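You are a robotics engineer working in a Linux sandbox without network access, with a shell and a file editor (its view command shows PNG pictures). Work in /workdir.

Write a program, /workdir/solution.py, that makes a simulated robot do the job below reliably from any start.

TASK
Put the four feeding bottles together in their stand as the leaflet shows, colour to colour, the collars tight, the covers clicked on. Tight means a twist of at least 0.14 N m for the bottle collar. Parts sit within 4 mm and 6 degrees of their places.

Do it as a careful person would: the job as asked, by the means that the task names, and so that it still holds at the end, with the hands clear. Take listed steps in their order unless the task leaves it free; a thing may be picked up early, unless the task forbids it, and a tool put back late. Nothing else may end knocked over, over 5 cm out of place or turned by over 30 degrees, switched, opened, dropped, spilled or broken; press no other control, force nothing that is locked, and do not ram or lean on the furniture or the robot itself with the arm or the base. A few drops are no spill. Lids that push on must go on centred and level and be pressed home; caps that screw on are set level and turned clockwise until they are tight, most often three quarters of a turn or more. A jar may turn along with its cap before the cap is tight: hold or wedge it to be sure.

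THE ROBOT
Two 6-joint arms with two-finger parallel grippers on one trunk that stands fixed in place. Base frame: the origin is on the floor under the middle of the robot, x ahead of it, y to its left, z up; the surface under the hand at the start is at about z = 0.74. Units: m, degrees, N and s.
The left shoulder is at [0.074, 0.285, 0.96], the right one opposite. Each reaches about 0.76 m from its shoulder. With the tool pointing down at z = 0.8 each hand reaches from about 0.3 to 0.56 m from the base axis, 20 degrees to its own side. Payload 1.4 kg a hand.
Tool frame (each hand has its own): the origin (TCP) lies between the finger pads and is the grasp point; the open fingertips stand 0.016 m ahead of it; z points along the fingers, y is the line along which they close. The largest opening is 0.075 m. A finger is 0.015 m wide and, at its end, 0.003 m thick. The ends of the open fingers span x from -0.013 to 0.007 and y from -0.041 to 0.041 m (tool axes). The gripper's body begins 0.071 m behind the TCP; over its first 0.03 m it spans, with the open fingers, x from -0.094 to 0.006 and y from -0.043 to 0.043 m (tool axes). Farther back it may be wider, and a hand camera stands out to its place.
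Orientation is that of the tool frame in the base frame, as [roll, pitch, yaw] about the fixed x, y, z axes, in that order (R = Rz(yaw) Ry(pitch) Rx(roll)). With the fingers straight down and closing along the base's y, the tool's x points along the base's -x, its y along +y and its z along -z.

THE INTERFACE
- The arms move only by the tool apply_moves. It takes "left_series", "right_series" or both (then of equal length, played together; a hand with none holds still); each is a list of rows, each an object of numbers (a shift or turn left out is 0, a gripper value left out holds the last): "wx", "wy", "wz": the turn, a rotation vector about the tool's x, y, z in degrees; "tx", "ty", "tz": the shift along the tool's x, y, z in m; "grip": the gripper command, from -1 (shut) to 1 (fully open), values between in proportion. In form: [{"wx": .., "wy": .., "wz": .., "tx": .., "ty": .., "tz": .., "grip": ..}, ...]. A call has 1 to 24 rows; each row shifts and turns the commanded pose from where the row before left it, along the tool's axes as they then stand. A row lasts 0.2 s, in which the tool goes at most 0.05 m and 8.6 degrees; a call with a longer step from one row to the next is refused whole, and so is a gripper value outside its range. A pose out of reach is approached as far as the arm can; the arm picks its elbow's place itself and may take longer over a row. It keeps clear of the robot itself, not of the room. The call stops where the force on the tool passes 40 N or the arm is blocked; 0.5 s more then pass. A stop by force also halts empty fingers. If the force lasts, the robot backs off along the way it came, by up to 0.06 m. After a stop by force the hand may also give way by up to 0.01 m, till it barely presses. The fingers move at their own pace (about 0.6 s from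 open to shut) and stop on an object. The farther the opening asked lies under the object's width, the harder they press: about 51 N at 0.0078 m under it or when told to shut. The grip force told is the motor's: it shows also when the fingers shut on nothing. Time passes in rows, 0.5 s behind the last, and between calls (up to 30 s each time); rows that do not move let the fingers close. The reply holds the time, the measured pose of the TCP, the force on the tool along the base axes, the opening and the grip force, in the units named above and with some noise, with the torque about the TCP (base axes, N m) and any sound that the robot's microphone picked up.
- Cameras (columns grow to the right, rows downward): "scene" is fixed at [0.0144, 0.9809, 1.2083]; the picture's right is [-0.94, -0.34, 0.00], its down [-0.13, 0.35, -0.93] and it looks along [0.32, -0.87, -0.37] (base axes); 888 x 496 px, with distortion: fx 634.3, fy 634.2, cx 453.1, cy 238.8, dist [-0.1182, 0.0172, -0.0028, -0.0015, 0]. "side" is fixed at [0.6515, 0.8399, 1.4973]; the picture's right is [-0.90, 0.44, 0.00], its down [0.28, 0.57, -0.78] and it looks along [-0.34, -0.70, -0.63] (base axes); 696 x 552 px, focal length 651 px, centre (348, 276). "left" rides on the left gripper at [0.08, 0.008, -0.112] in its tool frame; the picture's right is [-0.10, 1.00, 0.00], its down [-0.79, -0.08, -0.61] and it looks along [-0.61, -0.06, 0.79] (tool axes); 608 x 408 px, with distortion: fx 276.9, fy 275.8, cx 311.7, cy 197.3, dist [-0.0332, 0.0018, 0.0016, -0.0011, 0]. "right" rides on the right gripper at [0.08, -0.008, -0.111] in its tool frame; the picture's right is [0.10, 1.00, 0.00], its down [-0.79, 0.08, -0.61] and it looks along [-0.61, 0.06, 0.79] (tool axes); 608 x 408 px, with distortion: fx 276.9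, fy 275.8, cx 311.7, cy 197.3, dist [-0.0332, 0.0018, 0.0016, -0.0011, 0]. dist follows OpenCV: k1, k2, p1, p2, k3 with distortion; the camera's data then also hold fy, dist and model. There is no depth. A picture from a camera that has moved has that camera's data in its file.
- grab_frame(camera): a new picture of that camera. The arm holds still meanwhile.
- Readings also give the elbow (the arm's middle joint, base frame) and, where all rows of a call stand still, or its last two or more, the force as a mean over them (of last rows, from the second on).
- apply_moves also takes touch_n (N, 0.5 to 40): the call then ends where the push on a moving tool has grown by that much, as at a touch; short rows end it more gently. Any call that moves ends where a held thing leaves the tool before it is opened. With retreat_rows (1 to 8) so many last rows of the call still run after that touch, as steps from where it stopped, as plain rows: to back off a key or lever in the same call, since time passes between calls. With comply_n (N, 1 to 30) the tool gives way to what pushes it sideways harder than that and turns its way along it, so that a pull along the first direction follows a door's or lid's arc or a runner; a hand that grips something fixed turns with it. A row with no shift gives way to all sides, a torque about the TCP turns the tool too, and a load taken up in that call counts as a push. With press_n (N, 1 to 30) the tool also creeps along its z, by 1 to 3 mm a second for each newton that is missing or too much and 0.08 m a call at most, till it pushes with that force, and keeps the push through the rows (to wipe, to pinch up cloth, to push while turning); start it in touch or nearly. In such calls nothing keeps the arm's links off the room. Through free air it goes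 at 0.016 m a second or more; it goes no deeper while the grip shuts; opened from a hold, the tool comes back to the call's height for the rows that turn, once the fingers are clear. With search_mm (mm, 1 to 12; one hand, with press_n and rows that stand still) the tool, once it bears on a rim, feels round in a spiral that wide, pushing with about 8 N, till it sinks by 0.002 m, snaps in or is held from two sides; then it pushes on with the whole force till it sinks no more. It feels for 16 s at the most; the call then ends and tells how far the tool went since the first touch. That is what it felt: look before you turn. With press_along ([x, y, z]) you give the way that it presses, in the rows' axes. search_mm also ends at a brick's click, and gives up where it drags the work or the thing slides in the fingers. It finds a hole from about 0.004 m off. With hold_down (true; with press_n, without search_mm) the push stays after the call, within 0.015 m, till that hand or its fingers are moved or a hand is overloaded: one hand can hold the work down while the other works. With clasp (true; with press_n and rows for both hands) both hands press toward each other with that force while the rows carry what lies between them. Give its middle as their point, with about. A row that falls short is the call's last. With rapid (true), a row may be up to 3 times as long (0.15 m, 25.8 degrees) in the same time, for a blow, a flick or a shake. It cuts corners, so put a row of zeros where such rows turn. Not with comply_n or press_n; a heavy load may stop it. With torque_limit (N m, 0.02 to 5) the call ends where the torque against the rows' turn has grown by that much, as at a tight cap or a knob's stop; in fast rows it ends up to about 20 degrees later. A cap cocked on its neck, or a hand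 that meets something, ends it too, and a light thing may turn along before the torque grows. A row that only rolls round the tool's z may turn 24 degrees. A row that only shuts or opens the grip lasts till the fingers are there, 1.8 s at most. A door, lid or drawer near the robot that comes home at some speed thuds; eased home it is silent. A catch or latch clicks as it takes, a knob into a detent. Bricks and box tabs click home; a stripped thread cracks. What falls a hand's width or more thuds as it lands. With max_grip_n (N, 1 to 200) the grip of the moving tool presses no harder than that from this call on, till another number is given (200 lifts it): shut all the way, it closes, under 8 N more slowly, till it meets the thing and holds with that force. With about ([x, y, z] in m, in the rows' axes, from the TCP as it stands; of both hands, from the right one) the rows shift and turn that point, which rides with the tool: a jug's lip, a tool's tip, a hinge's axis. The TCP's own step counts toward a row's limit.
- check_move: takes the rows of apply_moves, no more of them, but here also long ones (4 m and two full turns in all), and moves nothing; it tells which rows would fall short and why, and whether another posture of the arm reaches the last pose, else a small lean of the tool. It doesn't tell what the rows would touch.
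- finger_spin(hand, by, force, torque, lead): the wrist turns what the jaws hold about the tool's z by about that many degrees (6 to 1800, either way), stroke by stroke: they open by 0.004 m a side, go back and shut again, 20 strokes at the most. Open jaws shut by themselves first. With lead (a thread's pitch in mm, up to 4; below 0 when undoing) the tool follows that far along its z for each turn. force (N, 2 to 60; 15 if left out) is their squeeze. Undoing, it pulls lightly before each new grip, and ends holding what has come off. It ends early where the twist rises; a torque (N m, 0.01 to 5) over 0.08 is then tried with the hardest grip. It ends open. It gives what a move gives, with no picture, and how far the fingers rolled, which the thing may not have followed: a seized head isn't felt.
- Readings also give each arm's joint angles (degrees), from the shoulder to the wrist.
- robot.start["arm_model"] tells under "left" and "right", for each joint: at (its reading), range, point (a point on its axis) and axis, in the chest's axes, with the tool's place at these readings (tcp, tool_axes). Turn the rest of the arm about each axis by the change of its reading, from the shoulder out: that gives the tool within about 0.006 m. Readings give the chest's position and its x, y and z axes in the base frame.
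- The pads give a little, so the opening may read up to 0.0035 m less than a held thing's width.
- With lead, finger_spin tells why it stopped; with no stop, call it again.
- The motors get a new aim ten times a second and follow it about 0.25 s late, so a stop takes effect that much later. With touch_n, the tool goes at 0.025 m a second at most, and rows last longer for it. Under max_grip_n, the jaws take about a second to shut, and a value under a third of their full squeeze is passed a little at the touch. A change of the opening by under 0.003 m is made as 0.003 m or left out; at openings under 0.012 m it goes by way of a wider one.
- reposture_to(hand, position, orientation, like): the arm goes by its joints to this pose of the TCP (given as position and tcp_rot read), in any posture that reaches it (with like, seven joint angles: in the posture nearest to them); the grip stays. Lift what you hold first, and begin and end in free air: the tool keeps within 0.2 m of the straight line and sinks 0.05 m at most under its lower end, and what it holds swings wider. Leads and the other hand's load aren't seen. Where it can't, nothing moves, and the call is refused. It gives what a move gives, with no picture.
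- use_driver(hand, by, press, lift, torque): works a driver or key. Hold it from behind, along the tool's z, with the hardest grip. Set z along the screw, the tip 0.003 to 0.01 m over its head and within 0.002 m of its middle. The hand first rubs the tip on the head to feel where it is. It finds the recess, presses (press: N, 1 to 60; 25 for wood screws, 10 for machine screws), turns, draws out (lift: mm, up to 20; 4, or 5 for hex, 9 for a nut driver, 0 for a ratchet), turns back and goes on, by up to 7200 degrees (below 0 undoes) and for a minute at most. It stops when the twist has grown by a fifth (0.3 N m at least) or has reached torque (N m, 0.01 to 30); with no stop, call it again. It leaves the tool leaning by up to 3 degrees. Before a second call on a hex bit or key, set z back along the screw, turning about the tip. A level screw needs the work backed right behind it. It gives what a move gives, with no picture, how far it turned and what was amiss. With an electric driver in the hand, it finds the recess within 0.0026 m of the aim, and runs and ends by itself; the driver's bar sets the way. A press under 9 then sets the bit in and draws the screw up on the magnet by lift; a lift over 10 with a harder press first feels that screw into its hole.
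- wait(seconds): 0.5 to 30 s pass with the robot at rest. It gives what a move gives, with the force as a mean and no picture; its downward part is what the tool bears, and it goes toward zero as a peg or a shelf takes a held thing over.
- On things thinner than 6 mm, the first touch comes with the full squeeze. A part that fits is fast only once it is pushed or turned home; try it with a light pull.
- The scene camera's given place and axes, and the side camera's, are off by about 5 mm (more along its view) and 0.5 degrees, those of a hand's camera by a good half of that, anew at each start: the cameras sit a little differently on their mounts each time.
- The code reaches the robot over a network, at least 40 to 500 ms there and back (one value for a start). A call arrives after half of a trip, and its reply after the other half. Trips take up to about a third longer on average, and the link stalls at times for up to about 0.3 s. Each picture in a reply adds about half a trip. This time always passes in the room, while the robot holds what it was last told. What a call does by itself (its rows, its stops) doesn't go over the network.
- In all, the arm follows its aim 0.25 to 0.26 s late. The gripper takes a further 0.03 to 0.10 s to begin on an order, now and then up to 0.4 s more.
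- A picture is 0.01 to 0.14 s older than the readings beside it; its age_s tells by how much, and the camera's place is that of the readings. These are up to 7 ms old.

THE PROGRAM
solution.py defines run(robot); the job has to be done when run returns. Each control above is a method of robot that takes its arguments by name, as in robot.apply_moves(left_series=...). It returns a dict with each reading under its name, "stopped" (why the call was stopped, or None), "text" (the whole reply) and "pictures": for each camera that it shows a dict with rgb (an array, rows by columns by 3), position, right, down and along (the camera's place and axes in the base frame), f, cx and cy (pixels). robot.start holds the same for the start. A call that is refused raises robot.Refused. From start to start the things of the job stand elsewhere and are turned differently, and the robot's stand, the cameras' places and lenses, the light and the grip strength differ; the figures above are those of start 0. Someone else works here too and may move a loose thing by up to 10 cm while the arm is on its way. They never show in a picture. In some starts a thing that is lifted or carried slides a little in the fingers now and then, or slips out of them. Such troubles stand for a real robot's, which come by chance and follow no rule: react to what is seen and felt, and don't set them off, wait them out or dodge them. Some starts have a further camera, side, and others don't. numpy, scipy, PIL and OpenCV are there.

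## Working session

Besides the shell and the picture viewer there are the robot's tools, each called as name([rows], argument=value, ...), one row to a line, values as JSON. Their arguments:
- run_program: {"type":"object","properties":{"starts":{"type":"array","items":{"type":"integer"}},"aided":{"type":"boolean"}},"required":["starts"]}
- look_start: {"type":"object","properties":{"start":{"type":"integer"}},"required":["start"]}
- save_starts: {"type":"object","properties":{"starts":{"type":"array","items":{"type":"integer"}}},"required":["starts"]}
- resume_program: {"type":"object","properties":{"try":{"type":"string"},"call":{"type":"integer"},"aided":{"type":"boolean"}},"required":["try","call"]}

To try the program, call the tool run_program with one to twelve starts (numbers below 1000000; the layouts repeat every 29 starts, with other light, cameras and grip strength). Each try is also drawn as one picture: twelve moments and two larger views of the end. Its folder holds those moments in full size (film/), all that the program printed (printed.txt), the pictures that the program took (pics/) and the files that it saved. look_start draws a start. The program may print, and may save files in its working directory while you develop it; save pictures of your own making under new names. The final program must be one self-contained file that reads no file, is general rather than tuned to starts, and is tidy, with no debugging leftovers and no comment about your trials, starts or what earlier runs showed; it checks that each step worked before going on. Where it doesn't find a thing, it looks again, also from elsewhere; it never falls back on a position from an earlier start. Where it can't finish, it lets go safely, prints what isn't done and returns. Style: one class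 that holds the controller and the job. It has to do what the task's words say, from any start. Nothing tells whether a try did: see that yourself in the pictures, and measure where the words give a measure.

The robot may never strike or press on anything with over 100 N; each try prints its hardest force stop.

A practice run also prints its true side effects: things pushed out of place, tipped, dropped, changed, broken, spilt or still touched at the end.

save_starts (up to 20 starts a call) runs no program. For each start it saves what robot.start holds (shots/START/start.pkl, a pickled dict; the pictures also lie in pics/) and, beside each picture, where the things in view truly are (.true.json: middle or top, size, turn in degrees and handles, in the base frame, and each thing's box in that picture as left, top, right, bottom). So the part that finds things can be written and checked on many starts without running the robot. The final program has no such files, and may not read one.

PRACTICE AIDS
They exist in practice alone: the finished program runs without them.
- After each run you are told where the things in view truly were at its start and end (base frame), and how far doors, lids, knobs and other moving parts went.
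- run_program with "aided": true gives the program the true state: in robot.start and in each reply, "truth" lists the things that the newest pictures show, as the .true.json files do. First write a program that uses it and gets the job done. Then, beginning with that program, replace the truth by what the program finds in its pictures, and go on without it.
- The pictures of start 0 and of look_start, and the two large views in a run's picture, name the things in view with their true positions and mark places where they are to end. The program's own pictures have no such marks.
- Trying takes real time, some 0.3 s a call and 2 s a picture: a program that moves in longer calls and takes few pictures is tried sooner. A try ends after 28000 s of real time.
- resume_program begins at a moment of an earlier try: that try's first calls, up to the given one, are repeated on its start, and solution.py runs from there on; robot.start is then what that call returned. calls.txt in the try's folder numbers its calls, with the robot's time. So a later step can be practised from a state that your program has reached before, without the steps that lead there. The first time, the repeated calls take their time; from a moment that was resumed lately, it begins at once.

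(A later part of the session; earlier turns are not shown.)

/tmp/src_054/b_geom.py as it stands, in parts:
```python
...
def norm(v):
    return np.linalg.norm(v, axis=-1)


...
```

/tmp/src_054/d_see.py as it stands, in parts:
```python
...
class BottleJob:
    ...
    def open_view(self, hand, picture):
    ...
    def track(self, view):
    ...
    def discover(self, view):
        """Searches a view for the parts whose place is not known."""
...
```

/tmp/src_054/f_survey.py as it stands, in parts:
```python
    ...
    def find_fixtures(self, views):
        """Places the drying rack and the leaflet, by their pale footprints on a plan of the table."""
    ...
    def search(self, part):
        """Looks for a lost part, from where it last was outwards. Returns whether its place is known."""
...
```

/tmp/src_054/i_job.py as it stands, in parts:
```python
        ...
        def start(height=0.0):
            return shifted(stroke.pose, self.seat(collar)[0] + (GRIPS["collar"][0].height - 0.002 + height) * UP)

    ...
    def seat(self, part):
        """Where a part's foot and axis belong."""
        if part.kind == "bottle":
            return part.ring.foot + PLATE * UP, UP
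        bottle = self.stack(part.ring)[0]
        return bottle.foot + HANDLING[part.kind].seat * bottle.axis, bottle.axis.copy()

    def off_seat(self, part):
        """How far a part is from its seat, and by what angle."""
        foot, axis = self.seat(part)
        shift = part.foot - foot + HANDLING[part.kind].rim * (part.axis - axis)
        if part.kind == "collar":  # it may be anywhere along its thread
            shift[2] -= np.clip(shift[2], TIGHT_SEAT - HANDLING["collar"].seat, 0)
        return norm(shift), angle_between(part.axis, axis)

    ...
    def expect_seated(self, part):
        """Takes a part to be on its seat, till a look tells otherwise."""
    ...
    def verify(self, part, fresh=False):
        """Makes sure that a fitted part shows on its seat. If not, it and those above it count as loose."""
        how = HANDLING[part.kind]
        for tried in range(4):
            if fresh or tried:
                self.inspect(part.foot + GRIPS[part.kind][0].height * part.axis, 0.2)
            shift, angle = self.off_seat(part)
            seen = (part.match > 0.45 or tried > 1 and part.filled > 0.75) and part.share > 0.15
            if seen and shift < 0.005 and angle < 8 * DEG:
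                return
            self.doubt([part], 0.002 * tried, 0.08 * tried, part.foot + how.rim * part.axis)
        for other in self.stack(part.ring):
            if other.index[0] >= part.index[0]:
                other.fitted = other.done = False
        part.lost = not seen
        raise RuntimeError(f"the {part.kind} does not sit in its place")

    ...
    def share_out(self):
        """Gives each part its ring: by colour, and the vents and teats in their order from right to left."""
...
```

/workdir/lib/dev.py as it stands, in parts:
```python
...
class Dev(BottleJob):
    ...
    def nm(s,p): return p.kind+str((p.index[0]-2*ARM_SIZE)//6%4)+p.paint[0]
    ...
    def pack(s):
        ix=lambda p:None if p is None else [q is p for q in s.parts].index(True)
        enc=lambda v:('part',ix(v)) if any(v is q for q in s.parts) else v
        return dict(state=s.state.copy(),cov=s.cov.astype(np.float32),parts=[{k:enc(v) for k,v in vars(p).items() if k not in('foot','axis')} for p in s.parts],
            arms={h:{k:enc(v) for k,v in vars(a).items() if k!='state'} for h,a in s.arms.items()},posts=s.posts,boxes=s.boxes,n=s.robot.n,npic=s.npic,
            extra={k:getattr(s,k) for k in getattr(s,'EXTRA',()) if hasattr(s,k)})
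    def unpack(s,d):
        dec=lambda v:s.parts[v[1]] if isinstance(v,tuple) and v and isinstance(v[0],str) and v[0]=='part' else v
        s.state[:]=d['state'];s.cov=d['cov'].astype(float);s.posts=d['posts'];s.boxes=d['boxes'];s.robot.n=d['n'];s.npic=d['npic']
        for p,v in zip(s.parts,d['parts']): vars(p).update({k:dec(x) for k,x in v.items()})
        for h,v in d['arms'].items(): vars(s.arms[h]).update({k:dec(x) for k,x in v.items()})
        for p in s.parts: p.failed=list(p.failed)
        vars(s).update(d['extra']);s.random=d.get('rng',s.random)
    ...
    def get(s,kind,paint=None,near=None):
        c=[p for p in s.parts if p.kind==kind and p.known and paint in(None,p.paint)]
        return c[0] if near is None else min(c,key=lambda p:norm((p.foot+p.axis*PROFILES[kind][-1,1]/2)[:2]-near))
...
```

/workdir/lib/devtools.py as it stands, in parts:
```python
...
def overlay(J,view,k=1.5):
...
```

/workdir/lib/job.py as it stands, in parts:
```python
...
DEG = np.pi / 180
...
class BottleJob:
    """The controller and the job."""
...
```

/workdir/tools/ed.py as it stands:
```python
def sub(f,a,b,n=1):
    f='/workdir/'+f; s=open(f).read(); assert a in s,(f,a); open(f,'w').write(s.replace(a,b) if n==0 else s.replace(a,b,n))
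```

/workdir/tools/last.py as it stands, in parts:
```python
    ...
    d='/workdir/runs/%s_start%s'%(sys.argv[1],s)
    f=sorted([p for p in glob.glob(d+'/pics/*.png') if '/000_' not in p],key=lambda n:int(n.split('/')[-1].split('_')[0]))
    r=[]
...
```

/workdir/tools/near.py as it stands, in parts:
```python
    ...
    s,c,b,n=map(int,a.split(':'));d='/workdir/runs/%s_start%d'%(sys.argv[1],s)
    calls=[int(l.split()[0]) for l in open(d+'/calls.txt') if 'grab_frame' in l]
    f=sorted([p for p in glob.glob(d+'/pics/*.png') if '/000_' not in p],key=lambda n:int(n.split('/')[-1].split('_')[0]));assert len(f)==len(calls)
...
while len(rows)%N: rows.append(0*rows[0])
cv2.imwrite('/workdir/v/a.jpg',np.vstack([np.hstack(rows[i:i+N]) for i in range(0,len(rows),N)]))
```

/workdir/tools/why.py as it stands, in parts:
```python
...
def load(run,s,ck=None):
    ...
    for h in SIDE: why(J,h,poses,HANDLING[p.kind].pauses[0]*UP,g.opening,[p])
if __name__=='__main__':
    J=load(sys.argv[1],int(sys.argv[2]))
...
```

```bash
cd /workdir; ls runs/054_start166/pics | head -8; cat runs/054_start166/pics/010_*.json; echo; cat lib/dev.py | head -120; ls runs/053_start8 | head -30 | tr '\n' ' '; ls shots | tr '\n' ' '; nproc
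```

```text
000_left.json
000_left.png
000_right.json
000_right.png
000_scene.json
000_scene.png
000_side.json
000_side.png

from devtools import *
import time,traceback,re
class Wrap:
    def __init__(s,robot,n=0): s.r=robot;s.start=robot.start;s.n=n;s.f=open('log.txt','a');s.truth=None;s.t=0
    def log(s,*a): print(*a,file=s.f,flush=True)
    def __getattr__(s,name):
        if name=='Refused': return s.r.Refused
        def f(**k):
            r=getattr(s.r,name)(**k);s.n+=1
            if r.get('truth'): s.truth=r['truth']
            if 'time_s' in r:
                s.t=r['time_s'];hs=[h for h in SIDE if h+'_series' in k or k.get('hand')==h] or list(SIDE)
                o=' '.join('%s=%s'%(a,len(b) if a.endswith('series') else np.round(b,4) if not isinstance(b,str) else b) for a,b in k.items())
                s.log('  #%d %.1f %s'%(s.n,s.t,o if name=='apply_moves' else name+' '+o),*['%s %s F%s T%s g%.1f/%.0f'%(r[h+'_position'],r[h+'_tcp_rot'],r[h+'_force'],r[h+'_torque'],r[h+'_finger_gap']*1e3,r[h+'_gripper_force']) for h in hs],
                   *[l for l in r['text'].split('\n') if not re.match('time_s|left_|right_|chest|truth|.*joints allow',l)],*([a+'='+str(b) for a,b in r.items() if not re.match('time_s|left_|right_|chest|truth|text|pictures|stopped|.*joints allow',a)]))
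            return r
        return f
class Dev(BottleJob):
    keep=2;cap=3000;EXTRA=('surveyed','work_area','heard','eyes','stand_lost','knocks')
    def __init__(s,robot):
        super().__init__(Wrap(robot));s.npic=0;s.log=s.robot.log;os.makedirs('d',exist_ok=True);s.tag=''
    def open_view(s,hand,pic):
        if s.keep: pickle.dump(dict(cam=hand,tag=s.tag,pic=pic,r={k:v for k,v in s.reply.items() if k not in('pictures','text','truth')},job=s.pack() if s.keep>1 else None),open('d/%03d.pkl'%s.npic,'wb'))
        return super().open_view(hand,pic)
    def look(s,hand):
        was=[p.lost for p in s.parts];v=super().look(hand);cv2.imwrite('d/%03d.jpg'%s.npic,overlay(s,v,2)[:620],[1,85])
        s.log('  look %d #%d %s'%(s.npic,s.robot.n,hand),' '.join('%s%s%d'%(p.kind[:3],p.paint[0],p.match*100) for p in s.parts if p.known and p.shown>=8),*['%s:%s%s'%('LOST' if p.lost else 'FOUND',s.nm(p),np.round(p.foot*1e3)) for p,w in zip(s.parts,was) if w!=p.lost and s.surveyed]);s.npic+=1;s.tell();return v
    watch=None
    def tell(s):
        if s.watch is None or not s.robot.truth: return
        s.log('  TRUTH',*['%s %s yaw %.0f tilt %.0f;'%(KN[t['name']],np.round(np.array(t['centre'])*1e3),t['yaw'],t['tilt']) for t in s.robot.truth if t['name']=='bottle stand' or KN.get(t['name']) in('bottle','collar') and norm((t['centre']-s.watch.foot)[:2])<.04])
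    def tighten(s,p):
        s.watch=p.ring
        try: super().tighten(p)
        finally: s.watch=None
    def nm(s,p): return p.kind+str((p.index[0]-2*ARM_SIZE)//6%4)+p.paint[0]
    def advance(s,p):
        if s.robot.t>s.cap: raise SystemError('cap')
        s.nstep=getattr(s,'nstep',0)+1;s.save('%d'%s.robot.n);s.log('STEP',s.nm(p),'ring',p.ring.paint,'setbacks',p.setbacks,'t %.0f cpu %.0f'%(s.robot.t,time.process_time()),p.foot*1e3,p.axis)
        try: super().advance(p)
        except Exception as e: s.log('TROUBLE',s.nm(p),repr(e),[f.name for f in traceback.extract_tb(e.__traceback__)][2:]);raise
    def plan(s,p,aside=False):
        t=time.process_time();r=super().plan(p,aside);s.log(' PLAN %.1f'%r.cost,*([s.nm(p),r.hand,'h%.0f'%(r.grip.height*1e3),'z',r.pose[:3,2],'lean %.0f'%(angle_between(-r.pose[:3,2],p.axis)/DEG),r.spot] if np.isfinite(r.cost) else []),'cpu %.1f'%(time.process_time()-t));return r
    def check_hold(s,p,*A,**K):
        s.old=p.foot.copy(),p.axis.copy()
        try: return super().check_hold(p,*A,**K)
        finally: s.log(' HOLD',s.nm(p),p.foot*1e3,p.axis*100,'m%.2f s%.2f g%.1f'%(p.match,p.share,s.gap(p.hand)*1e3),s.err(p),*(['SLID',d*1e3,'%.0f'%a] if ((a:=angle_between(p.axis,s.old[1])/DEG)>4)|(norm(d:=p.foot-s.old[0]+p.grip.height*(p.axis-s.old[1]))>.0025) else []))
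    def true_of(s,p):
        f,a=s.where(p);m=f+a*PROFILES[p.kind][-1,1]/2;c=[t for t in s.robot.truth or [] if KN.get(t['name'])==p.kind and norm(t['centre']-m)<.03]
        return (np.array(c[0]['centre'])-m,c[0]['tilt'],np.arccos(a[2])/DEG) if c else None
    def err(s,p):
        a=s.true_of(p)
        if not a: return ''
        o='TILT %.0f/%.0f'%a[1:]
        for q in (s.stack(p.ring) if p.ring else [])[::-1]:
            if b:=s.true_of(q): return o+' ERR %s %s'%(q.kind,((a[0]-b[0])*1e3).round(1))
        return o
    def go(s,h,path):
        try: super().go(h,path)
        finally:
            if (d:=norm((forward(path[-1])[1]-read_pose(s.reply,h))[:3,3]))>.015: s.log('  GOMISS %.0f'%(d*1e3))
    def feel_down(s,p,above,press):
        r=super().feel_down(p,above,press);s.log(' DOWN',s.nm(p),'%.1f'%(r*1e3),s.miss(p.hand,above(0),p.foot)[0]*1e3);return r
    def find_stand(s):
        if s.stand_lost: s.log(' STANDLOST')
        return super().find_stand()
    def let_go(s,h):
        p=s.arms[h].held
        if p and p.ring: f,a=s.where(p);s.log(' LETGO',s.nm(p),(f-s.seat(p)[0])*1e3 if p.kind=='bottle' or s.stack(p.ring) else f*1e3,a*100)
        super().let_go(h)
    def verify(s,p,fresh=False):
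        try: super().verify(p,fresh)
        finally: s.log(' VERIFY',s.nm(p),(p.foot+HANDLING[p.kind].rim*(p.axis-s.seat(p)[1])-s.seat(p)[0])*1e3,p.axis*100,'m%.2f s%.2f f%.2f'%(p.match,p.share,p.filled),s.err(p)[:12])
    def choose_stroke(s,*a):
        r=super().choose_stroke(*a);s.log(' STROKE',r.hand,'cost %.1f angle %.0f'%(r.cost,r.angle/DEG),'z',r.pose[:3,2],'lean',r.lean/DEG);return r
    def film(s,tag,cams=('side',)):
        for c in cams:
            if c in s.robot.start['pictures'] or 1:
                try: r=s.robot.grab_frame(camera=c)
                except Exception: continue
                cv2.imwrite('d/%s_%s.jpg'%(tag,c),np.asarray(r['pictures'][c]['rgb'])[...,::-1])
    def pack(s):
        ix=lambda p:None if p is None else [q is p for q in s.parts].index(True)
        enc=lambda v:('part',ix(v)) if any(v is q for q in s.parts) else v
        return dict(state=s.state.copy(),cov=s.cov.astype(np.float32),parts=[{k:enc(v) for k,v in vars(p).items() if k not in('foot','axis')} for p in s.parts],
            arms={h:{k:enc(v) for k,v in vars(a).items() if k!='state'} for h,a in s.arms.items()},posts=s.posts,boxes=s.boxes,n=s.robot.n,npic=s.npic,
            extra={k:getattr(s,k) for k in getattr(s,'EXTRA',()) if hasattr(s,k)})
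    def unpack(s,d):
        dec=lambda v:s.parts[v[1]] if isinstance(v,tuple) and v and isinstance(v[0],str) and v[0]=='part' else v
        s.state[:]=d['state'];s.cov=d['cov'].astype(float);s.posts=d['posts'];s.boxes=d['boxes'];s.robot.n=d['n'];s.npic=d['npic']
        for p,v in zip(s.parts,d['parts']): vars(p).update({k:dec(x) for k,x in v.items()})
        for h,v in d['arms'].items(): vars(s.arms[h]).update({k:dec(x) for k,x in v.items()})
        for p in s.parts: p.failed=list(p.failed)
        vars(s).update(d['extra']);s.random=d.get('rng',s.random)
    def save(s,name):
        d=s.pack();d['cov']=s.cov.copy();d['rng']=s.random;pickle.dump(d,open('ck_%s.pkl'%name,'wb'));s.log('CHECKPOINT',name,s.robot.n)
    def get(s,kind,paint=None,near=None):
        c=[p for p in s.parts if p.kind==kind and p.known and paint in(None,p.paint)]
        return c[0] if near is None else min(c,key=lambda p:norm((p.foot+p.axis*PROFILES[kind][-1,1]/2)[:2]-near))
def guarded(J,f):
    try: f()
    except BaseException:
        J.log(traceback.format_exc());J.save('crash');raise
def startno(): return int(re.search(r'start(\d+)',os.getcwd()).group(1))
def resumed(robot,path):
    import copy
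    st=pickle.load(open('/workdir/shots/%d/start.pkl'%(startno()%29),'rb'));real=robot.start
    class R:
        start=st;Refused=robot.Refused
        def __getattr__(s,n): return getattr(robot,n)
    J=Dev(R());J.unpack(pickle.load(open(path,'rb')));J.reply=real
    if 'time_s' not in real: J.call('wait',seconds=0.5)
    if not all('aim' in a for a in pickle.load(open(path,'rb'))['arms'].values()):
        for h in SIDE: J.arms[h].aim=read_pose(J.reply,h)
    if not all('lag' in a for a in pickle.load(open(path,'rb'))['arms'].values()):
        for h in SIDE: J.arms[h].q=inverse(J.arms[h].aim)
    return J
calls.txt ck_61.pkl ck_92.pkl ck_crash.pkl d film film.png log.txt pics printed.txt solution.py 0 1 10 103 109 11 112 113 114 12 124 13 14 15 16 17 18 19 2 20 21 22 23 24 25 26 27 28 3 4 5 54 6 7 70 8 87 88 89 9 93 94 98 99 2cat: 'runs/054_start166/pics/010_*.json': No such file or directory
```

```bash
cd /workdir; cat src/c_vis.py; cat tools/castev2.py | head -50; cat tools/surv.py | head -40
```

```text
# ---------------------------------------------------------------- pictures

def camera_pose(picture):
    axes = np.stack([picture["right"], picture["down"], picture["along"]], 1)
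    return make_pose(np.array(picture["position"]), Rotation.from_matrix(axes).as_matrix())


def hsv_planes(rgb):
    return cv2.split(cv2.cvtColor(cv2.GaussianBlur(np.asarray(rgb, np.float32), (0, 0), 0.7), cv2.COLOR_RGB2HSV))


def wood_hue(picture):
    """The hue that a camera gives the table where it does not mirror the room."""
    hue, saturation, _ = hsv_planes(picture["rgb"])
    wood = (hue > 10) & (hue < 45)
    return np.median(hue[wood & (saturation >= np.percentile(saturation[wood], 70))]) if wood.any() else 0


def make_view(picture, rack_hue, table_hue):
    """A picture with its lens, and for each paint a map of how well the pixels agree with it."""
    rgb = np.asarray(picture["rgb"], np.float32)
    hue, saturation, value = hsv_planes(rgb)
    paint = {"white": ramp(saturation, 0.3, 0.17) * ramp(value, 75, 115)}
    for name, hue0, hue1, sat0, sat1, chroma, bright in PAINTS:
        if name == "pale blue":  # a blue cast brings the rack's hue up to that of the vents
            hue0 += float(np.clip(rack_hue - 178, 0, 16))
        elif name == "yellow" and sat0 > 0.5:  # a warm cast brings the table's up to that of yellow in the shade
            hue0 += float(np.clip(table_hue - 26, 0, 7))
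        agreement = (ramp(hue, hue0 - 3, hue0 + 3) * ramp(hue, hue1 + 3, hue1 - 3)
                     * ramp(saturation, sat0 * 0.8, sat0 * 1.2) * ramp(saturation, sat1 * 1.15, sat1 * 0.85)
                     * ramp(saturation * value, chroma * 0.7, chroma * 1.3)
                     * ramp(value, bright * 0.8 - 1, bright * 1.2))
        paint[name] = np.maximum(agreement, paint.get(name, 0))
    return Record(rgb=rgb, paint=paint, size=np.array(rgb.shape[1::-1]), pose=camera_pose(picture),
                  focal=np.array([picture["f"], picture.get("fy", picture["f"])]),
                  centre=np.array([picture["cx"], picture["cy"]]) - 0.5,
                  lens=np.array(picture.get("dist", [0] * 5), float))


def project(view, points):
    local = (points - view.pose[:3, 3]) @ view.pose[:3, :3]
    x, y = np.moveaxis(np.clip(local[..., :2] / np.maximum(local[..., 2:], 1e-3), -2, 2), -1, 0)
    k1, k2, p1, p2, k3 = view.lens
    r2 = np.minimum(x * x + y * y, 2.5)
    gain = 1 + r2 * (k1 + r2 * (k2 + r2 * k3))
    return view.centre + view.focal * np.stack([x * gain + 2 * p1 * x * y + p2 * (r2 + 2 * x * x),
                                                y * gain + p1 * (r2 + 2 * y * y) + 2 * p2 * x * y], -1)


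def pixel_slopes(view, points):
    """How the points' pixels change as the points move."""
    steps = project(view, points[..., None, :] + 1e-5 * np.eye(3)) - project(view, points)[..., None, :]
    return np.swapaxes(steps, -1, -2) / 1e-5


def rays(view, pixels):
    flat = ((np.reshape(pixels, (-1, 1, 2)) - view.centre) / view.focal).astype(float)
    flat = cv2.undistortPoints(flat, np.eye(3), view.lens)[:, 0]
    return unit(np.c_[flat, np.ones(len(flat))]) @ view.pose[:3, :3].T


def at_height(view, pixel, height):
    """The point of that height which a pixel shows."""
    eye, ray = view.pose[:3, 3], rays(view, pixel)[0]
    return eye + ray * (height - eye[2]) / min(ray[2], -0.05)


def sample(image, pixels):
    pixels = np.asarray(pixels, np.float32)
    return cv2.remap(image, pixels[..., 0], pixels[..., 1], cv2.INTER_LINEAR, borderMode=cv2.BORDER_REPLICATE)


def ray_hits(kind, foot, axis, eye, directions):
    """How far along each ray a part's surface lies; infinite where the ray misses it."""
    profile = PROFILES[kind]
    (r0, h0), (r1, h1) = profile[:-1].T, profile[1:].T + [[0], [1e-6]]
    height, climb = (eye - foot) @ axis, (directions @ axis)[:, None] + 1e-9
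    origin, sideways = eye - foot - height * axis, directions - climb * axis
    a, b = (sideways ** 2).sum(1)[:, None], (sideways @ origin)[:, None]
    start, span = (h0 - height) / climb, (h1 - h0) / climb
    square = a * span ** 2 - (r1 - r0) ** 2 + 1e-18
    linear = (a * start + b) * span - r0 * (r1 - r0)
    root = linear ** 2 - square * (a * start ** 2 + 2 * b * start + origin @ origin - r0 ** 2)
    share = (np.multiply.outer([-1, 1], np.sqrt(np.maximum(root, 0))) - linear) / square
    distance = start + share * span
    return np.where((root >= 0) & (share >= 0) & (share <= 1) & (distance > 0), distance, np.inf).min((0, 2))


def subset(record, keep):
    return Record(**{name: values[keep] for name, values in vars(record).items()})


def outline(view, kind, foot, axis, spacing=3.0):
    """Points along a part's outline and circles as the view would show them, with outward normals."""
    profile, axes, eye = PROFILES[kind], axes_round(axis), view.pose[:3, 3]
    local = (eye - foot) @ axes
    step = spacing * max(0.08, norm(local - profile[-1, 1] * UP / 2)) / view.focal[0]
    rows = []
    for radius, height, mark in [(*corner, RIM) for corner in profile[1:-1]] + CIRCLES.get(kind, []):
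        angles = np.arange(0, 2 * np.pi, min(step / radius, 0.8))
        rows.append(np.c_[angles, np.tile([radius, height, 0, 0, mark], (len(angles), 1))])
    for low, high in zip(profile[1:-2], profile[2:-1]):
        slope = high - low
        grazing = (low[0] * slope[1] - (low[1] - local[2]) * slope[0]) / (slope[1] * norm(local[:2]) + 1e-12)
        if abs(grazing) < 1:
            count = max(1, int(norm(slope) / step))
            along = low + np.outer((np.arange(count) + 0.5) / count, slope)
            for angle in np.arctan2(local[1], local[0]) + np.arccos(grazing) * np.array([-1, 1]):
                rows.append(np.c_[np.full(count, angle), along, np.tile([*slope, RIM], (count, 1))])
    angle, radius, height, widen, rise, mark = np.concatenate(rows).T[..., None]
    radial = heading(angle[:, 0]) @ axes.T
    points = foot + radius * radial + height * axis
    tangent = np.where(rise > 0, widen * radial + rise * axis, np.cross(axis, radial))
    ray, distance = unit(points - eye), norm(points - eye)
    normal = unit(np.cross(tangent, ray))
    one, other = (ray_hits(kind, foot, axis, eye, unit(ray + sign * 0.15 / view.focal[0] * normal))
                  for sign in (1, -1))
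    outward = np.select([mark == HOLE, mark == LABEL_FOOT], [-radial, -axis], axis)
    mark = mark[:, 0]
    normal *= np.where(mark == RIM, np.where(np.isinf(one), 1, -1), np.sign((normal * outward).sum(1)))[:, None]
    facing = np.abs(np.maximum(one, other) - distance) < 0.002
    shown = np.where(mark == RIM, np.isinf(one) != np.isinf(other), facing)
    slopes = pixel_slopes(view, points)
    across = unit(np.einsum("nij,nj->ni", slopes, tangent)[:, ::-1] * [1, -1])
    across *= np.sign(np.einsum("ni,nij,nj->n", across, slopes, normal))[:, None]
    painted = np.full(len(points), True)
    if kind == "bottle":
        inner = unit(ray - 2 / view.focal[0] * normal)
        height = local[2] + np.minimum(ray_hits(kind, foot, axis, eye, inner), 9) * (inner @ axis)
        painted = (LABEL[0] < height) & (height < LABEL[1])
    line = Record(points=points, pixels=project(view, points), across=across, mark=mark, distance=distance,
                  slopes=np.einsum("ni,nij->nj", across, slopes), painted=painted)
    return subset(line, shown & (painted | (mark == RIM)) & (ray @ view.pose[:3, 2] > 0.3))


def in_sight(view, pixels):
    """Which pixels lie in the picture and are not covered by the hand."""
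    inside = ((pixels > 3) & (pixels < view.size - 4)).all(-1)
    column, row = np.moveaxis(np.clip(pixels, 0, view.size - 1).astype(int), -1, 0)
    return inside & ~view.covered[row, column]


def find_edges(view, line, colour, reach, lenient=False):
    """Searches across an outline for the edge of that paint: offsets in pixels and their weights.

    Lenient, it also takes a plain contrast, as shade or sheen may hide the paint on either side.
    """
    steps = np.arange(-reach - 3, reach + 3.01, 0.5)
    pixels = line.pixels[:, None] + steps[:, None] * line.across[:, None]
    paint, rgb = sample(view.paint[colour], pixels), sample(view.rgb, pixels)
    if not line.painted.all():
        paint[~line.painted] = sample(view.paint["white"], pixels[~line.painted])
    lit = paint * rgb.max(2)
    lit = np.minimum(1, 1.5 * (lit / (lit.max(1, keepdims=True) + 10)) ** 2)
    paint = np.where((line.mark == HOLE)[:, None], lit, paint)
    count, rows = len(steps) - 12, np.arange(len(pixels))

    def beside(values, side):
        return sum(values[:, 6 + side * k:6 + side * k + count] for k in range(2, 6)) / 4

    fall = beside(paint, -1) - beside(paint, 1)
    if lenient:
        contrast = norm(beside(rgb, -1) - beside(rgb, 1))
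        fall = np.maximum(fall, (0.6 + 0.2 * beside(paint, -1)) * contrast / (contrast + 25))
    rough = (fall * (1 - 0.3 * (steps[6:-6] / reach) ** 2)).argmax(1) + 6
    change = (rgb[rows, rough - 4] + rgb[rows, rough - 5] - rgb[rows, rough + 4] - rgb[rows, rough + 5]) / 2
    level = np.einsum("nsc,nc->ns", rgb, unit(change))
    drop = np.pad(level[:, :-4] + level[:, 1:-3] - level[:, 3:-1] - level[:, 4:], ((0, 0), (2, 2)))
    peak = rough - 3 + drop[rows[:, None], rough[:, None] + np.arange(-3, 4)].argmax(1)
    before, top, after = (drop[rows, peak + k] for k in (-1, 0, 1))
    offset = steps[peak] + 0.25 * np.clip((before - after) / np.minimum(before - 2 * top + after, -1e-6), -1, 1)
    offset += 0.4 * (change.sum(1) < 0)  # a bright background bleeds into the part
    found = (fall[rows, rough - 6] > 0.35) & (norm(change) > 18) & (top >= np.maximum(before, after))
    return offset, found * np.clip(norm(change) / 60, 0, 1)


def best_shift(paint, line, window):
    """The shift, up to a window of pixels, at which an outline best encloses paint, and how well it does."""
    line = subset(line, line.painted & (line.mark != HOLE))
    line = subset(line, slice(None, None, len(line.mark) // 60 + 1))
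    size = 2 * window + 1
    total = np.zeros((size, size), np.float32)
    for sign in (1, -1):
        for pixel in line.pixels - sign * 2 * line.across:
            total += sign * cv2.getRectSubPix(paint, (size, size), tuple(pixel))
    row, column = np.unravel_index(total.argmax(), total.shape)
    return np.array([column, row]) - window, total.max() / max(len(line.mark), 8)
"""castev2.py variant runs... : how well the parts match in the logged pictures"""
import sys;sys.path.insert(0,'/workdir/tools')
from why import *
import job
cv2.setNumThreads(1)
P0=list(job.PAINTS)
grid=np.stack(np.meshgrid(np.arange(.22,.62,.01),np.arange(-.55,.55,.01),TABLE,indexing='ij'),-1)[:,:,0]
def starthue(s,cam):
    a=pickle.load(open(f'/workdir/shots/{s}/start.pkl','rb'))['pictures'][cam]['rgb']
    h,S,V=cv2.split(cv2.cvtColor(cv2.GaussianBlur(np.asarray(a,np.float32),(0,0),.7),cv2.COLOR_RGB2HSV));br=(h>10)&(h<45)
    return float(np.median(h[br&(S>=np.percentile(S[br],70))]))
def variant(name,h):
    job.PAINTS[:]=P0;w=float(np.clip(h-26,0,7))
    if name in 'DEF': job.PAINTS[4]=('yellow',33+w,*P0[4][2:])
    if name=='E': job.PAINTS[3]=('yellow',29+w,*P0[3][2:])
    if name=='F': job.PAINTS[3]=('yellow',29+1.5*w,*P0[3][2:])
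for d in sys.argv[2:]:
    run,s=d.split('_start');J=load(run,int(s));H={c:starthue(s,c) for c in SIDE}
    out={v:[] for v in sys.argv[1].split(',')}
    for f in sorted(glob.glob(f'/workdir/runs/{d}/d/*.pkl'))[10::2]:
        p=pickle.load(open(f,'rb'))
        if not p['job']: continue
        for v in out:
            variant(v,H[p['cam']]);J.unpack(p['job']);J.reply=p['r']
            view=J.open_view(p['cam'],p['pic']);J.track(view)
            px=project(view,grid);ok=in_sight(view,px)&(unit(grid-view.pose[:3,3])@view.pose[:3,2]>.5)
            fp={k:float((sample(m,px)[ok]>.5).mean()) if ok.sum()>200 else np.nan for k,m in view.paint.items()}
            out[v].append((f[-7:-4],fp,{J.nm(q):(q.match,q.share,q.shown,bool(q.hand)) for q in J.parts if q.known and q.shown>25 and q.share>.4}))
    pickle.dump(out,open(f'/tmp/castev_{d}_{sys.argv[1]}.pkl','wb'));print(d,flush=True)
import sys;sys.path.insert(0,'/workdir/tools')
from edges import *
from multiprocessing import Pool
def one(s):
    M={};first={}
    for k,J,v in frames(sys.argv[1],s,23):
        for p in J.parts:
            if p.known and p.share>.6 and p.shown>25: M.setdefault(p.kind,[]).append(p.match)
    return '%d missing %s %s\n    %s'%(s,[(p.kind,p.paint,p.known) for p in J.parts if p.lost],' '.join('%s %d:%d/%d'%(k[:3],len(m),*np.percentile(m,[5,50])*100) for k,m in M.items()),compare(J,things(s)))
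for r in Pool(2).map(one,list(map(int,sys.argv[2:]))): print(r)
```

```bash
cd /workdir; cat tools/why.py | head -30; ls -d runs/*/d | wc -l; grep -h "VERIFY tea" runs/0[2-5]*/log.txt | wc -l; grep "VERIFY tea" runs/0[2-5]*/log.txt | awk '{print}' | sed 's/runs.//; s/.log.txt: VERIFY//' | python3 -c "
import sys,re,numpy as np
for l in sys.stdin:
    a=re.findall(r'\[([^\]]*)\]',l);d=np.array(a[0].split(),float);ax=np.array(a[1].split(),float)
    t=re.search(r'TILT (\d+)/(\d+)',l)
    if np.linalg.norm(d)>2 or (t and int(t[1])>3): print(l.rstrip())
" | head -70; ls runs/054_start166/pics | sed -n 8,12p
```

```text
"""why.py run start name : why a part can't be picked (after the earlier kinds are fitted)"""
import sys;sys.path.insert(0,'/workdir/lib');sys.path.insert(0,'/workdir/tools')
from dev import *
os.chdir('/tmp')
def load(run,s,ck=None):
    class Rb: start=pickle.load(open('/workdir/shots/%d/start.pkl'%(s%29),'rb'));Refused=KeyError
    J=Dev(Rb());J.keep=0;J.log=lambda *a:None
    f=f'/workdir/runs/{run}_start{s}/ck_{ck}.pkl' if ck else sorted(glob.glob(f'/workdir/runs/{run}_start{s}/ck_*.pkl'),key=os.path.getmtime)[0]
    J.unpack(pickle.load(open(f,'rb')));J.surveyed=True
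    if J.work_area is None: feet=np.array([p.foot for p in J.parts if p.known]);J.work_area=feet.min(0)+.04,feet.max(0)
    if J.parts[4].ring is None or not ck:
        J.share_out()
        for p in J.parts: p.setbacks=0
    return J
def limiter(J,hand,q,gap,skip=()):
    c,r=J.balls(hand,q[None],gap);c=c[0];R={'table':c[:,2]-TABLE+.003}
    for n,(kind,foot,axis) in [(J.nm(p),(p.kind,p.foot,p.axis)) for p in J.parts if p.known and not any(p is o for o in skip)]+[('post%d'%i,p) for i,p in enumerate(J.posts)]:
        o=c-foot;al=o@axis;out=norm(o-al[:,None]*axis)
        R[n]=np.min([outside_by(np.stack([out-ra,np.maximum(s-al,al-e)],-1)) for ra,s,e in HULLS[kind]],0)
    for n,b in {**J.boxes,'stand':J.stand()}.items(): R[n]=from_box(c,*b)
    n=min(R,key=lambda n:(R[n]-r).min());return n,(R[n]-r).argmin()
def why(J,hand,poses,ways,gap,skip=()):
    P=poses.reshape(-1,4,4);W=np.broadcast_to(ways,poses.shape[:-2]+(3,)).reshape(-1,3);ok=P[:,2,2]<.2;P=P[ok];W=W[ok]
    q=J.solve(hand,shifted(P[:,None],np.array([[0],[.2],[.55],[1]])*W[:,None]));m=np.minimum(q-JOINT_LOW,JOINT_HIGH-q)
    m0=m[:,0].min(1);mm=m.min((1,2));i=mm.argmax()
    o='  %s at-grip ok %d, with way %d (best margin %.0f joint %d)'%(hand,(m0>1.5*DEG).sum(),(mm>1.5*DEG).sum(),mm[i]/DEG,m[i].min(0).argmin())
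    ok=mm>1.5*DEG
    if ok.any():
        room=np.array([J.clearance(hand,q[ok,k],parked(other_hand(hand)),gap,skip=skip) for k in range(4)]);i=room.min(0).argmax();k=room[:,i].argmin()
        o+=' best room %.1f at stage %d %s z %s'%(room[k,i]*1e3,k,limiter(J,hand,q[ok][i,k],gap,skip),P[ok][i,:3,2])
129
423
024_start22 teat0y [1.96 1.97 3.37] [ 2.8   7.13 99.71] m0.67 s1.00
025_start13 teat1y [ 1.45 -3.07  2.22] [10.27 -5.15 99.34] m0.72 s1.00
025_start2 teat1y [ 1.7  -4.62  4.37] [ 17.16 -11.3   97.87] m0.68 s1.00
025_start2 teat1y [ 3.59 -0.08  5.79] [24.22 -5.72 96.85] m0.97 s1.00
028_start35 teat3y [1.6  2.34 4.35] [21.52 11.26 97.01] m0.97 s1.00
028_start40 teat1y [-0.7  -1.85  0.35] [ 0.83  0.63 99.99] m0.97 s1.00
028_start50 teat2y [-2.13  0.46  0.57] [ 1.18 -1.02 99.99] m0.96 s0.79
028_start50 teat3y [-0.13  2.2   0.29] [ 0.94  1.13 99.99] m0.70 s0.68
028_start53 teat3y [2.19 3.95 5.15] [19.7  13.66 97.08] m0.96 s0.84
028_start53 teat3y [-2.54  1.2   0.45] [ -0.7    0.14 100.  ] m0.89 s0.88
028_start53 teat2y [ 0.66 -1.85 -0.53] [ -0.33   0.64 100.  ] m0.79 s0.38
028_start55 teat2y [-2.49 -1.48 -0.11] [ 1.54  0.55 99.99] m0.96 s1.00
028_start55 teat1y [ 1.23 -3.08  4.38] [ 17.19 -12.2   97.75] m0.92 s1.00
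028_start55 teat2y [-1.67 -1.04 -1.05] [ 0.98  0.97 99.99] m0.77 s0.55
029_start32 teat2y [ 4.62 -0.17  4.02] [22.51 -1.88 97.42] m0.92 s0.93 f0.00 TILT 14/13 E
029_start32 teat0y [-0.92  1.76  0.88] [ 0.26 -1.7  99.99] m0.96 s1.00 f0.00 TILT 0/1 ERR
029_start36 teat3y [0.58 0.94 3.7 ] [13.28  7.8  98.81] m0.90 s1.00 f0.00 TILT 11/9 ER
029_start36 teat3y [ 2.92 -4.79  6.48] [18.86 -9.83 97.71] m0.68 s0.69 f0.00 TILT 12/12 E
029_start36 teat1y [-1.85  2.06  0.25] [  0.28  -0.1  100.  ] m0.93 s1.00 f0.00 TILT 0/0 ERR
029_start36 teat2y [-1.3   1.52  0.11] [-1.07  1.44 99.98] m0.90 s1.00 f0.00 TILT 0/1 ERR
029_start38 teat2y [0.02 0.03 1.53] [ 5.75  3.14 99.79] m0.92 s1.00 f0.00 TILT 4/4 ERR
029_start38 teat3y [-2.63  1.14  0.58] [  0.05  -0.44 100.  ] m0.91 s0.88 f0.00 TILT 0/0 ERR
029_start64 teat3y [2.79 3.51 5.12] [21.95 14.08 96.54] m1.00 s1.00 f0.00 TILT 15/15 E
029_start66 teat3y [-1.39 -1.62  0.58] [ 1.1   0.2  99.99] m0.96 s1.00 f0.00 TILT 0/1 ERR
029_start69 teat3y [0.94 2.85 4.92] [15.65  6.95 98.52] m0.97 s1.00 f0.00 TILT 11/10 E
029_start69 teat3y [-0.25  0.13  1.94] [ 4.68  1.06 99.88] m0.95 s1.00 f0.00 TILT 4/3 ERR
029_start84 teat3y [0.34 0.24 1.61] [ 3.83  0.66 99.92] m0.91 s1.00 f0.00 TILT 4/2 ERR
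037_start44 teat2y [-0.47  0.8   2.32] [-0.79  6.94 99.76] m0.92 s1.00 f0.00 TILT 6/4 ERR
040_start112 teat0y [ 0.79 -5.29  4.92] [ 11.53 -18.39  97.61] m0.96 s1.00 f0.00 TILT 12/13 E
040_start112 teat2y [ 1.24  1.52 -0.92] [ -0.73  -0.66 100.  ] m0.86 s0.30 f0.00 TILT 0/1 ERR
040_start113 teat1y [0.39 0.63 1.82] [ 3.72 -3.14 99.88] m0.93 s0.95 f0.00 TILT 5/3 ERR
040_start88 teat0y [1.76 0.87 5.12] [20.58 -4.73 97.75] m0.91 s1.00 f0.00 TILT 13/12 E
040_start93 teat3y [0.51 0.39 2.16] [ 7.1   1.28 99.74] m0.77 s1.00 f0.00 TILT 6/4 ERR
040_start94 teat1y [-1.86 -0.3   0.78] [  0.1   -0.05 100.  ] m0.89 s1.00 f0.00 TILT 0/0 ERR
040_start94 teat2y [-0.13 -1.86 -0.79] [-0.53  1.93 99.98] m0.84 s0.20 f0.00 TILT 0/1 ERR
040_start94 teat1y [-0.81 -1.73 -0.99] [ 0.51  1.08 99.99] m0.67 s0.57 f0.00 TILT 0/1 ERR
040_start99 teat1y [-1.17 -1.67  0.21] [ -0.23   0.01 100.  ] m0.92 s1.00 f0.00 TILT 0/0 ERR
000_side.png
004_left.json
004_left.png
006_left.json
006_left.png
```

save_starts(starts=[166])

```text
shots/166: start.pkl, pics/000_scene.true.json, pics/000_right.true.json, pics/000_left.true.json, pics/000_side.true.json
```

```bash
cd /workdir; cat runs/054_start166/pics/004_left.json; echo; grep -h "VERIFY tea" runs/0[2-5]*/log.txt | python3 -c "
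import sys,re,numpy as np
R=[]
for l in sys.stdin:
    a=re.findall(r'\[([^\]]*)\]',l);d=np.array(a[0].split(),float);ax=np.array(a[1].split(),float)
    m=re.search(r'm([\d.]+) s([\d.]+)',l);R.append([*d,np.degrees(np.arccos(min(1,ax[2]/100))),float(m[1]),float(m[2])])
R=np.array(R);ok=R[:,3]<8
print('match pct',np.percentile(R[ok,4],[0,1,2,5,10,20,30,50]))
print('z pct',np.percentile(R[ok,2],[0,1,5,50,95,99,100]))
for r in R[ok&(R[:,4]<.78)]: print(r.round(2))
"; grep -n "def overlay" -A16 lib/devtools.py
```

```text
{"position": [0.3675, 0.1926, 1.0989], "right": [0.9689, 0.2475, 0.0094], "down": [0.1743, -0.7084, 0.6838], "along": [0.1759, -0.6609, -0.7295], "f": 276.9, "cx": 311.7, "cy": 197.3, "fy": 275.8, "dist": [-0.0332, 0.0018, 0.0016, -0.0011, 0], "model": "radial", "age_s": 0.044}
match pct [0.    0.053 0.624 0.72  0.78  0.83  0.86  0.91 ]
z pct [-1.38  -1.089 -0.965 -0.04   1.065  1.937  3.37 ]
[ 0.2  -0.41 -0.83  0.    0.72  0.55]
[ 0.27  0.28 -0.59  2.69  0.64  0.36]
[1.96 1.97 3.37 4.36 0.67 1.  ]
[-0.1  -0.12  0.07  0.    0.    0.5 ]
[-0.94 -0.48  0.4   0.    0.74  1.  ]
[ 1.45 -3.07  2.22  6.59  0.72  1.  ]
[-0.93 -0.67  0.85  0.81  0.72  1.  ]
[-0. -0. -0.  0.  0.  1.]
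[-0.63 -0.65 -0.59  0.81  0.75  0.52]
[ 0.24 -0.84  0.57  2.69  0.54  0.54]
[ 0. -0.  0.  0.  0.  1.]
[1.47 0.08 0.46 0.81 0.7  0.74]
[-0.57  0.3  -0.48  0.    0.76  0.42]
[-0.13  2.2   0.29  0.81  0.7   0.68]
[-0.   -0.    0.    0.    0.    0.98]
[ 0.23 -0.76 -0.74  0.    0.72  0.5 ]
[-1.67 -1.04 -1.05  0.81  0.77  0.55]
[ 0.72  0.42 -0.02  3.44  0.77  0.5 ]
[-0.48 -0.78  0.06  0.81  0.77  1.  ]
[-0.25 -0.05 -0.82  0.    0.73  0.16]
[ 1.04  1.   -0.19  2.81  0.74  0.52]
[ 1.34  0.25 -0.72  0.    0.67  0.42]
[ 1.45  0.54 -0.04  2.56  0.57  0.55]
[ 1.34  0.51 -1.    0.    0.53  0.24]
[ 0.19  0.25 -0.86  0.    0.72  0.23]
[0.03 0.49 0.29 0.   0.76 1.  ]
[ 0.73  0.59 -0.78  0.    0.74  0.5 ]
[ 0.76  0.2  -0.39  0.    0.76  1.  ]
[1.13 0.61 1.04 0.81 0.76 0.68]
[-0.  0.  0.  0.  0.  1.]
[ 0.4   0.97 -0.49  0.81  0.7   0.53]
[0.51 0.39 2.16 4.13 0.77 1.  ]
[-0.81 -1.73 -0.99  0.81  0.67  0.57]
[-0.1  -0.87 -0.78  0.    0.77  0.55]
[ 1.45 -0.07 -0.68  0.81  0.7   0.53]
[-0.82  1.69  0.35  0.    0.76  1.  ]
[-1.11 -0.91  0.39  0.81  0.76  1.  ]
[ 0.69 -1.56 -1.01  0.81  0.67  0.38]
[ 0.43  0.96 -0.6   0.81  0.62  0.77]
13:def overlay(J,view,k=1.5):
14-    im=cv2.resize(np.clip(view.rgb,0,255).astype(np.uint8)[...,::-1],None,fx=k,fy=k,interpolation=cv2.INTER_CUBIC)
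15-    cs,_=cv2.findContours(view.covered.astype(np.uint8),cv2.RETR_EXTERNAL,cv2.CHAIN_APPROX_SIMPLE)
16-    cv2.polylines(im,[(c*k).astype(np.int32) for c in cs],True,(120,120,0),1)
17-    for p in J.parts:
18-        if p.known and not p.lost and p.hand in(None,view.hand):
19-            l,sh=J.visible_outline(view,p)
20-            col=(0,255,0) if p.match>.6 else (0,0,255)
21-            for u in l.pixels: cv2.circle(im,tuple(np.round((u+.5)*k-.5).astype(int)),1 if k>1.6 else 0,col,-1)
22-            if len(l.pixels)>4: cv2.putText(im,'%s%d'%(p.kind[:3],p.match*100),tuple((l.pixels.mean(0)*k).astype(int)-[18,0]),0,.4,(255,255,255),1)
23-    return im
24-def compare(J,T):
25-    """estimated centres against the truth, after a rigid fit in the plane"""
26-    A=[];B=[];names=[];miss=[]
27-    for t in T:
28-        k=KN.get(t['name'])
29-        c=[p for p in J.parts if p.kind==k and p.known]
```

```bash
cd /workdir; cat > /tmp/emu.py <<'E'
import sys,json;sys.path.insert(0,'/workdir/tools')
from why import *
d='/workdir/runs/054_start166'
calls=[int(l.split()[0]) for l in open(d+'/calls.txt') if 'grab_frame' in l]
F=sorted([p for p in glob.glob(d+'/pics/*.png') if '/000_' not in p],key=lambda n:int(n.split('/')[-1].split('_')[0]))
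class Rb: start=pickle.load(open('/workdir/shots/166/start.pkl','rb'));Refused=KeyError
J=Dev(Rb());J.keep=0;J.log=lambda *a:None;J.reply=dict(Rb.start)
def pic(c):
    f=F[calls.index(c)];p=json.load(open(f[:-3]+'json'));p['rgb']=cv2.imread(f)[...,::-1];return f[:-4].split('_')[-1],p
def look(c,gap,disc=False):
    h,p=pic(c);J.reply[h+'_finger_gap']=gap;v=J.open_view(h,p);J.track(v)
    if disc: J.discover(v)
    return v
if __name__=='__main__':
    V=[look(c,.075,True) for c in calls[:24]]
    J.find_fixtures(V);J.surveyed=True;print([J.nm(p) for p in J.parts if p.lost]);J.share_out()
    for k in ('bottle','vent'):
        for p in J.parts:
            if p.kind==k: J.expect_seated(p)
    T=[p for p in J.parts if p.kind=='teat']
    for p in T: p.known=False;p.lost=True
    for c in calls:
        if 387<=c<=483:
            r={415:0,439:1,463:2}.get(c)
            if r is not None: J.expect_seated([p for p in T if p.ring is J.rings[r]][0])
            look(c,.022 if c in(397,399,406,426,428,430,450,452,454,478,480,483) else .046)
            print(c,' '.join('%s%s%d'%(p.kind[:3],p.paint[0],p.match*100) for p in J.parts if p.known and p.shown>=8))
    t=[p for p in T if p.ring is J.rings[3]][0];J.expect_seated(t)
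    h,p=pic(492);J.reply[h+'_finger_gap']=.046
    pickle.dump(dict(cam=h,pic=p,r={k:v for k,v in J.reply.items() if k not in('pictures','text','truth')},job=J.pack()),open('/tmp/case166.pkl','wb'))
    v=look(492,.046);print(J.nm(t),J.off_seat(t),(t.foot-J.seat(t)[0])*1e3,t.match,t.share)
    cv2.imwrite('/workdir/v/a.jpg',overlay(J,v,3)[:700,500:1400])
E
time python3 /tmp/emu.py
```

```text
['vent2p', 'vent3p']
387 boty87 botg75 venp62 venp10 venp0 venp58 coly70
390 rinp100 rinb100 riny100 ring100 botp88 botb98 botg95 colp92 colb100 covp100
392 rinp100 rinb100 ring100 botb98 colp100 colb100 covp100
397 rinp95 rinb100 riny97 ring100 botb98 boty100 colp92 colb100 covp100
399 rinp100 rinb96 riny100 ring100 botp78 botb86 boty87 botg87 venp70 venp48 venp75 venp84 colb95 coly95 covy92
406 rinp95 rinb100 riny100 ring95 botp76 botb87 boty89 botg83 venp77 venp34 venp78 colb90 coly92 covy81
415 rinp100 rinb98 riny100 ring95 botp75 botb84 boty90 botg93 venp66 venp0 venp91 venp80 teay83 colb100 coly96 covy92
418 rinp83 rinb100 riny100 ring100 botp80 botb93 boty83 teay0 covp100 covb97 covy88 covg91
421 rinp79 rinb100 riny92 botp68 botb96 boty96 covb95 covg87
426 rinp79 rinb98 riny50 ring100 botp72 botb94 boty100 covb95 covg73
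428 rinb86 riny91 ring100 botp30 botb91 boty87 botg90 venp53 venp87 venp74 teay97 colb8 coly100 covy88 covg98
430 rinp90 rinb92 riny89 ring100 botp43 botb91 boty91 botg91 venp30 venp40 venp83 venp81 teay90 colb0 coly100 covy94 covg98
439 rinb90 riny90 ring100 botb82 boty88 botg88 venp11 venp75 venp73 teay82 teay100 colb100 coly100 covy92 covg100
442 riny97 ring100 boty80 botg92 venp50 colp98 colg96 covp92 covy90 covg80
445 riny96 ring100 boty86 botg100 colp95 covp97 covy84 covg58
450 riny100 ring100 boty94 botg96 colp93 covp95 covy87
452 riny81 ring87 botb9 boty84 botg86 venp71 venp69 teay86 colb98 coly94 colg100 covp100 covb100 covy40 covg98
454 riny72 ring90 botb18 boty88 botg91 venp11 venp80 venp34 teay83 colb100 coly96 colg100 covb100 covy43 covg95
463 riny87 ring87 boty66 botg90 venp70 teay82 teay89 colb100 coly95 colg100 covp90 covb100 covy91 covg96
467 coly96 colg99
471 coly88 colg96
478 coly88 colg95
480 rinp100 rinb100 botp96 botb92 boty94 botg90 venp63 venp25 teay87 teay83 teay95 covy89
483 rinp100 rinb100 riny100 botp96 botb100 boty92 botg98 venp57 venp33 teay84 teay80 teay95 covy92
teat3y (np.float64(0.004897636675276802), np.float64(0.08628368065896647)) [2.51 1.58 3.9 ] 0.6071428571428571 1.0
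real	0m25.380s
user	0m24.980s
sys	0m0.287s
```

```bash
cd /workdir; cat > /tmp/e1.py <<'E'
import sys;sys.path.insert(0,'/workdir/tools')
from ed import sub
sub('src/i_job.py','''            if seen and shift < 0.005 and angle < 8 * DEG:
''','''            # A teat that is caught on the vent's knob may look almost right from one side.
            doubtful = part.kind == "teat" and tried < 2 and (shift > 0.003 or part.match < 0.7)
            if seen and not doubtful and shift < 0.005 and angle < 8 * DEG:
''')
E
python3 /tmp/e1.py; bash tools/build.sh; diff lib/job.py /tmp/solution_054.py
cat > /tmp/t2.py <<'E'
import sys;sys.path.insert(0,'/tmp')
from emu import *
for seq in ([617,620,635],[546,617,620],[530,532,617]):
    p=pickle.load(open('/tmp/case166.pkl','rb'));J.unpack(p['job']);J.reply=p['r']
    t=[q for q in J.parts if q.kind=='teat' and q.ring is J.rings[3]][0]
    look(492,.046);it=iter(seq)
    def insp(*a):
        c=next(it);look(c,.047);s,an=J.off_seat(t);print('  ',c,'%.1f mm %.1f deg m%.2f s%.2f'%(s*1e3,an/DEG,t.match,t.share))
    J.inspect=insp
    try: BottleJob.verify(J,t);print(seq,'passed')
    except RuntimeError as e: print(seq,e)
E
python3 /tmp/t2.py
```

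```text
1737,1739c1737
<             # A teat that is caught on the vent's knob may look almost right from one side.
<             doubtful = part.kind == "teat" and tried < 2 and (shift > 0.003 or part.match < 0.7)
<             if seen and not doubtful and shift < 0.005 and angle < 8 * DEG:
---
>             if seen and shift < 0.005 and angle < 8 * DEG:
   617 5.8 mm 10.4 deg m0.71 s1.00
   620 5.8 mm 10.5 deg m0.29 s1.00
   635 5.8 mm 10.5 deg m0.04 s1.00
[617, 620, 635] the teat does not sit in its place
   546 4.7 mm 5.0 deg m0.19 s0.27
   617 5.0 mm 13.1 deg m0.69 s1.00
   620 5.2 mm 17.0 deg m0.46 s1.00
[546, 617, 620] the teat does not sit in its place
   530 4.8 mm 5.0 deg m0.21 s0.41
   532 4.8 mm 5.0 deg m0.36 s0.19
   617 5.0 mm 13.3 deg m0.70 s1.00
[530, 532, 617] the teat does not sit in its place
```

```bash
cd /workdir; cp lib/job.py solution.py; cp solution.py /tmp/solution_055.py; rm -rf /tmp/src_055; cp -r src /tmp/src_055; awk 'length>120' solution.py | wc -l; python3 -c "import ast;ast.parse(open('solution.py').read())"; grep -nE "open\(|pickle|truth|import " solution.py
```

```text
0
7:from itertools import product
8:from types import SimpleNamespace as Record
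10:import cv2
11:import numpy as np
12:from scipy.spatial.transform import Rotation
```

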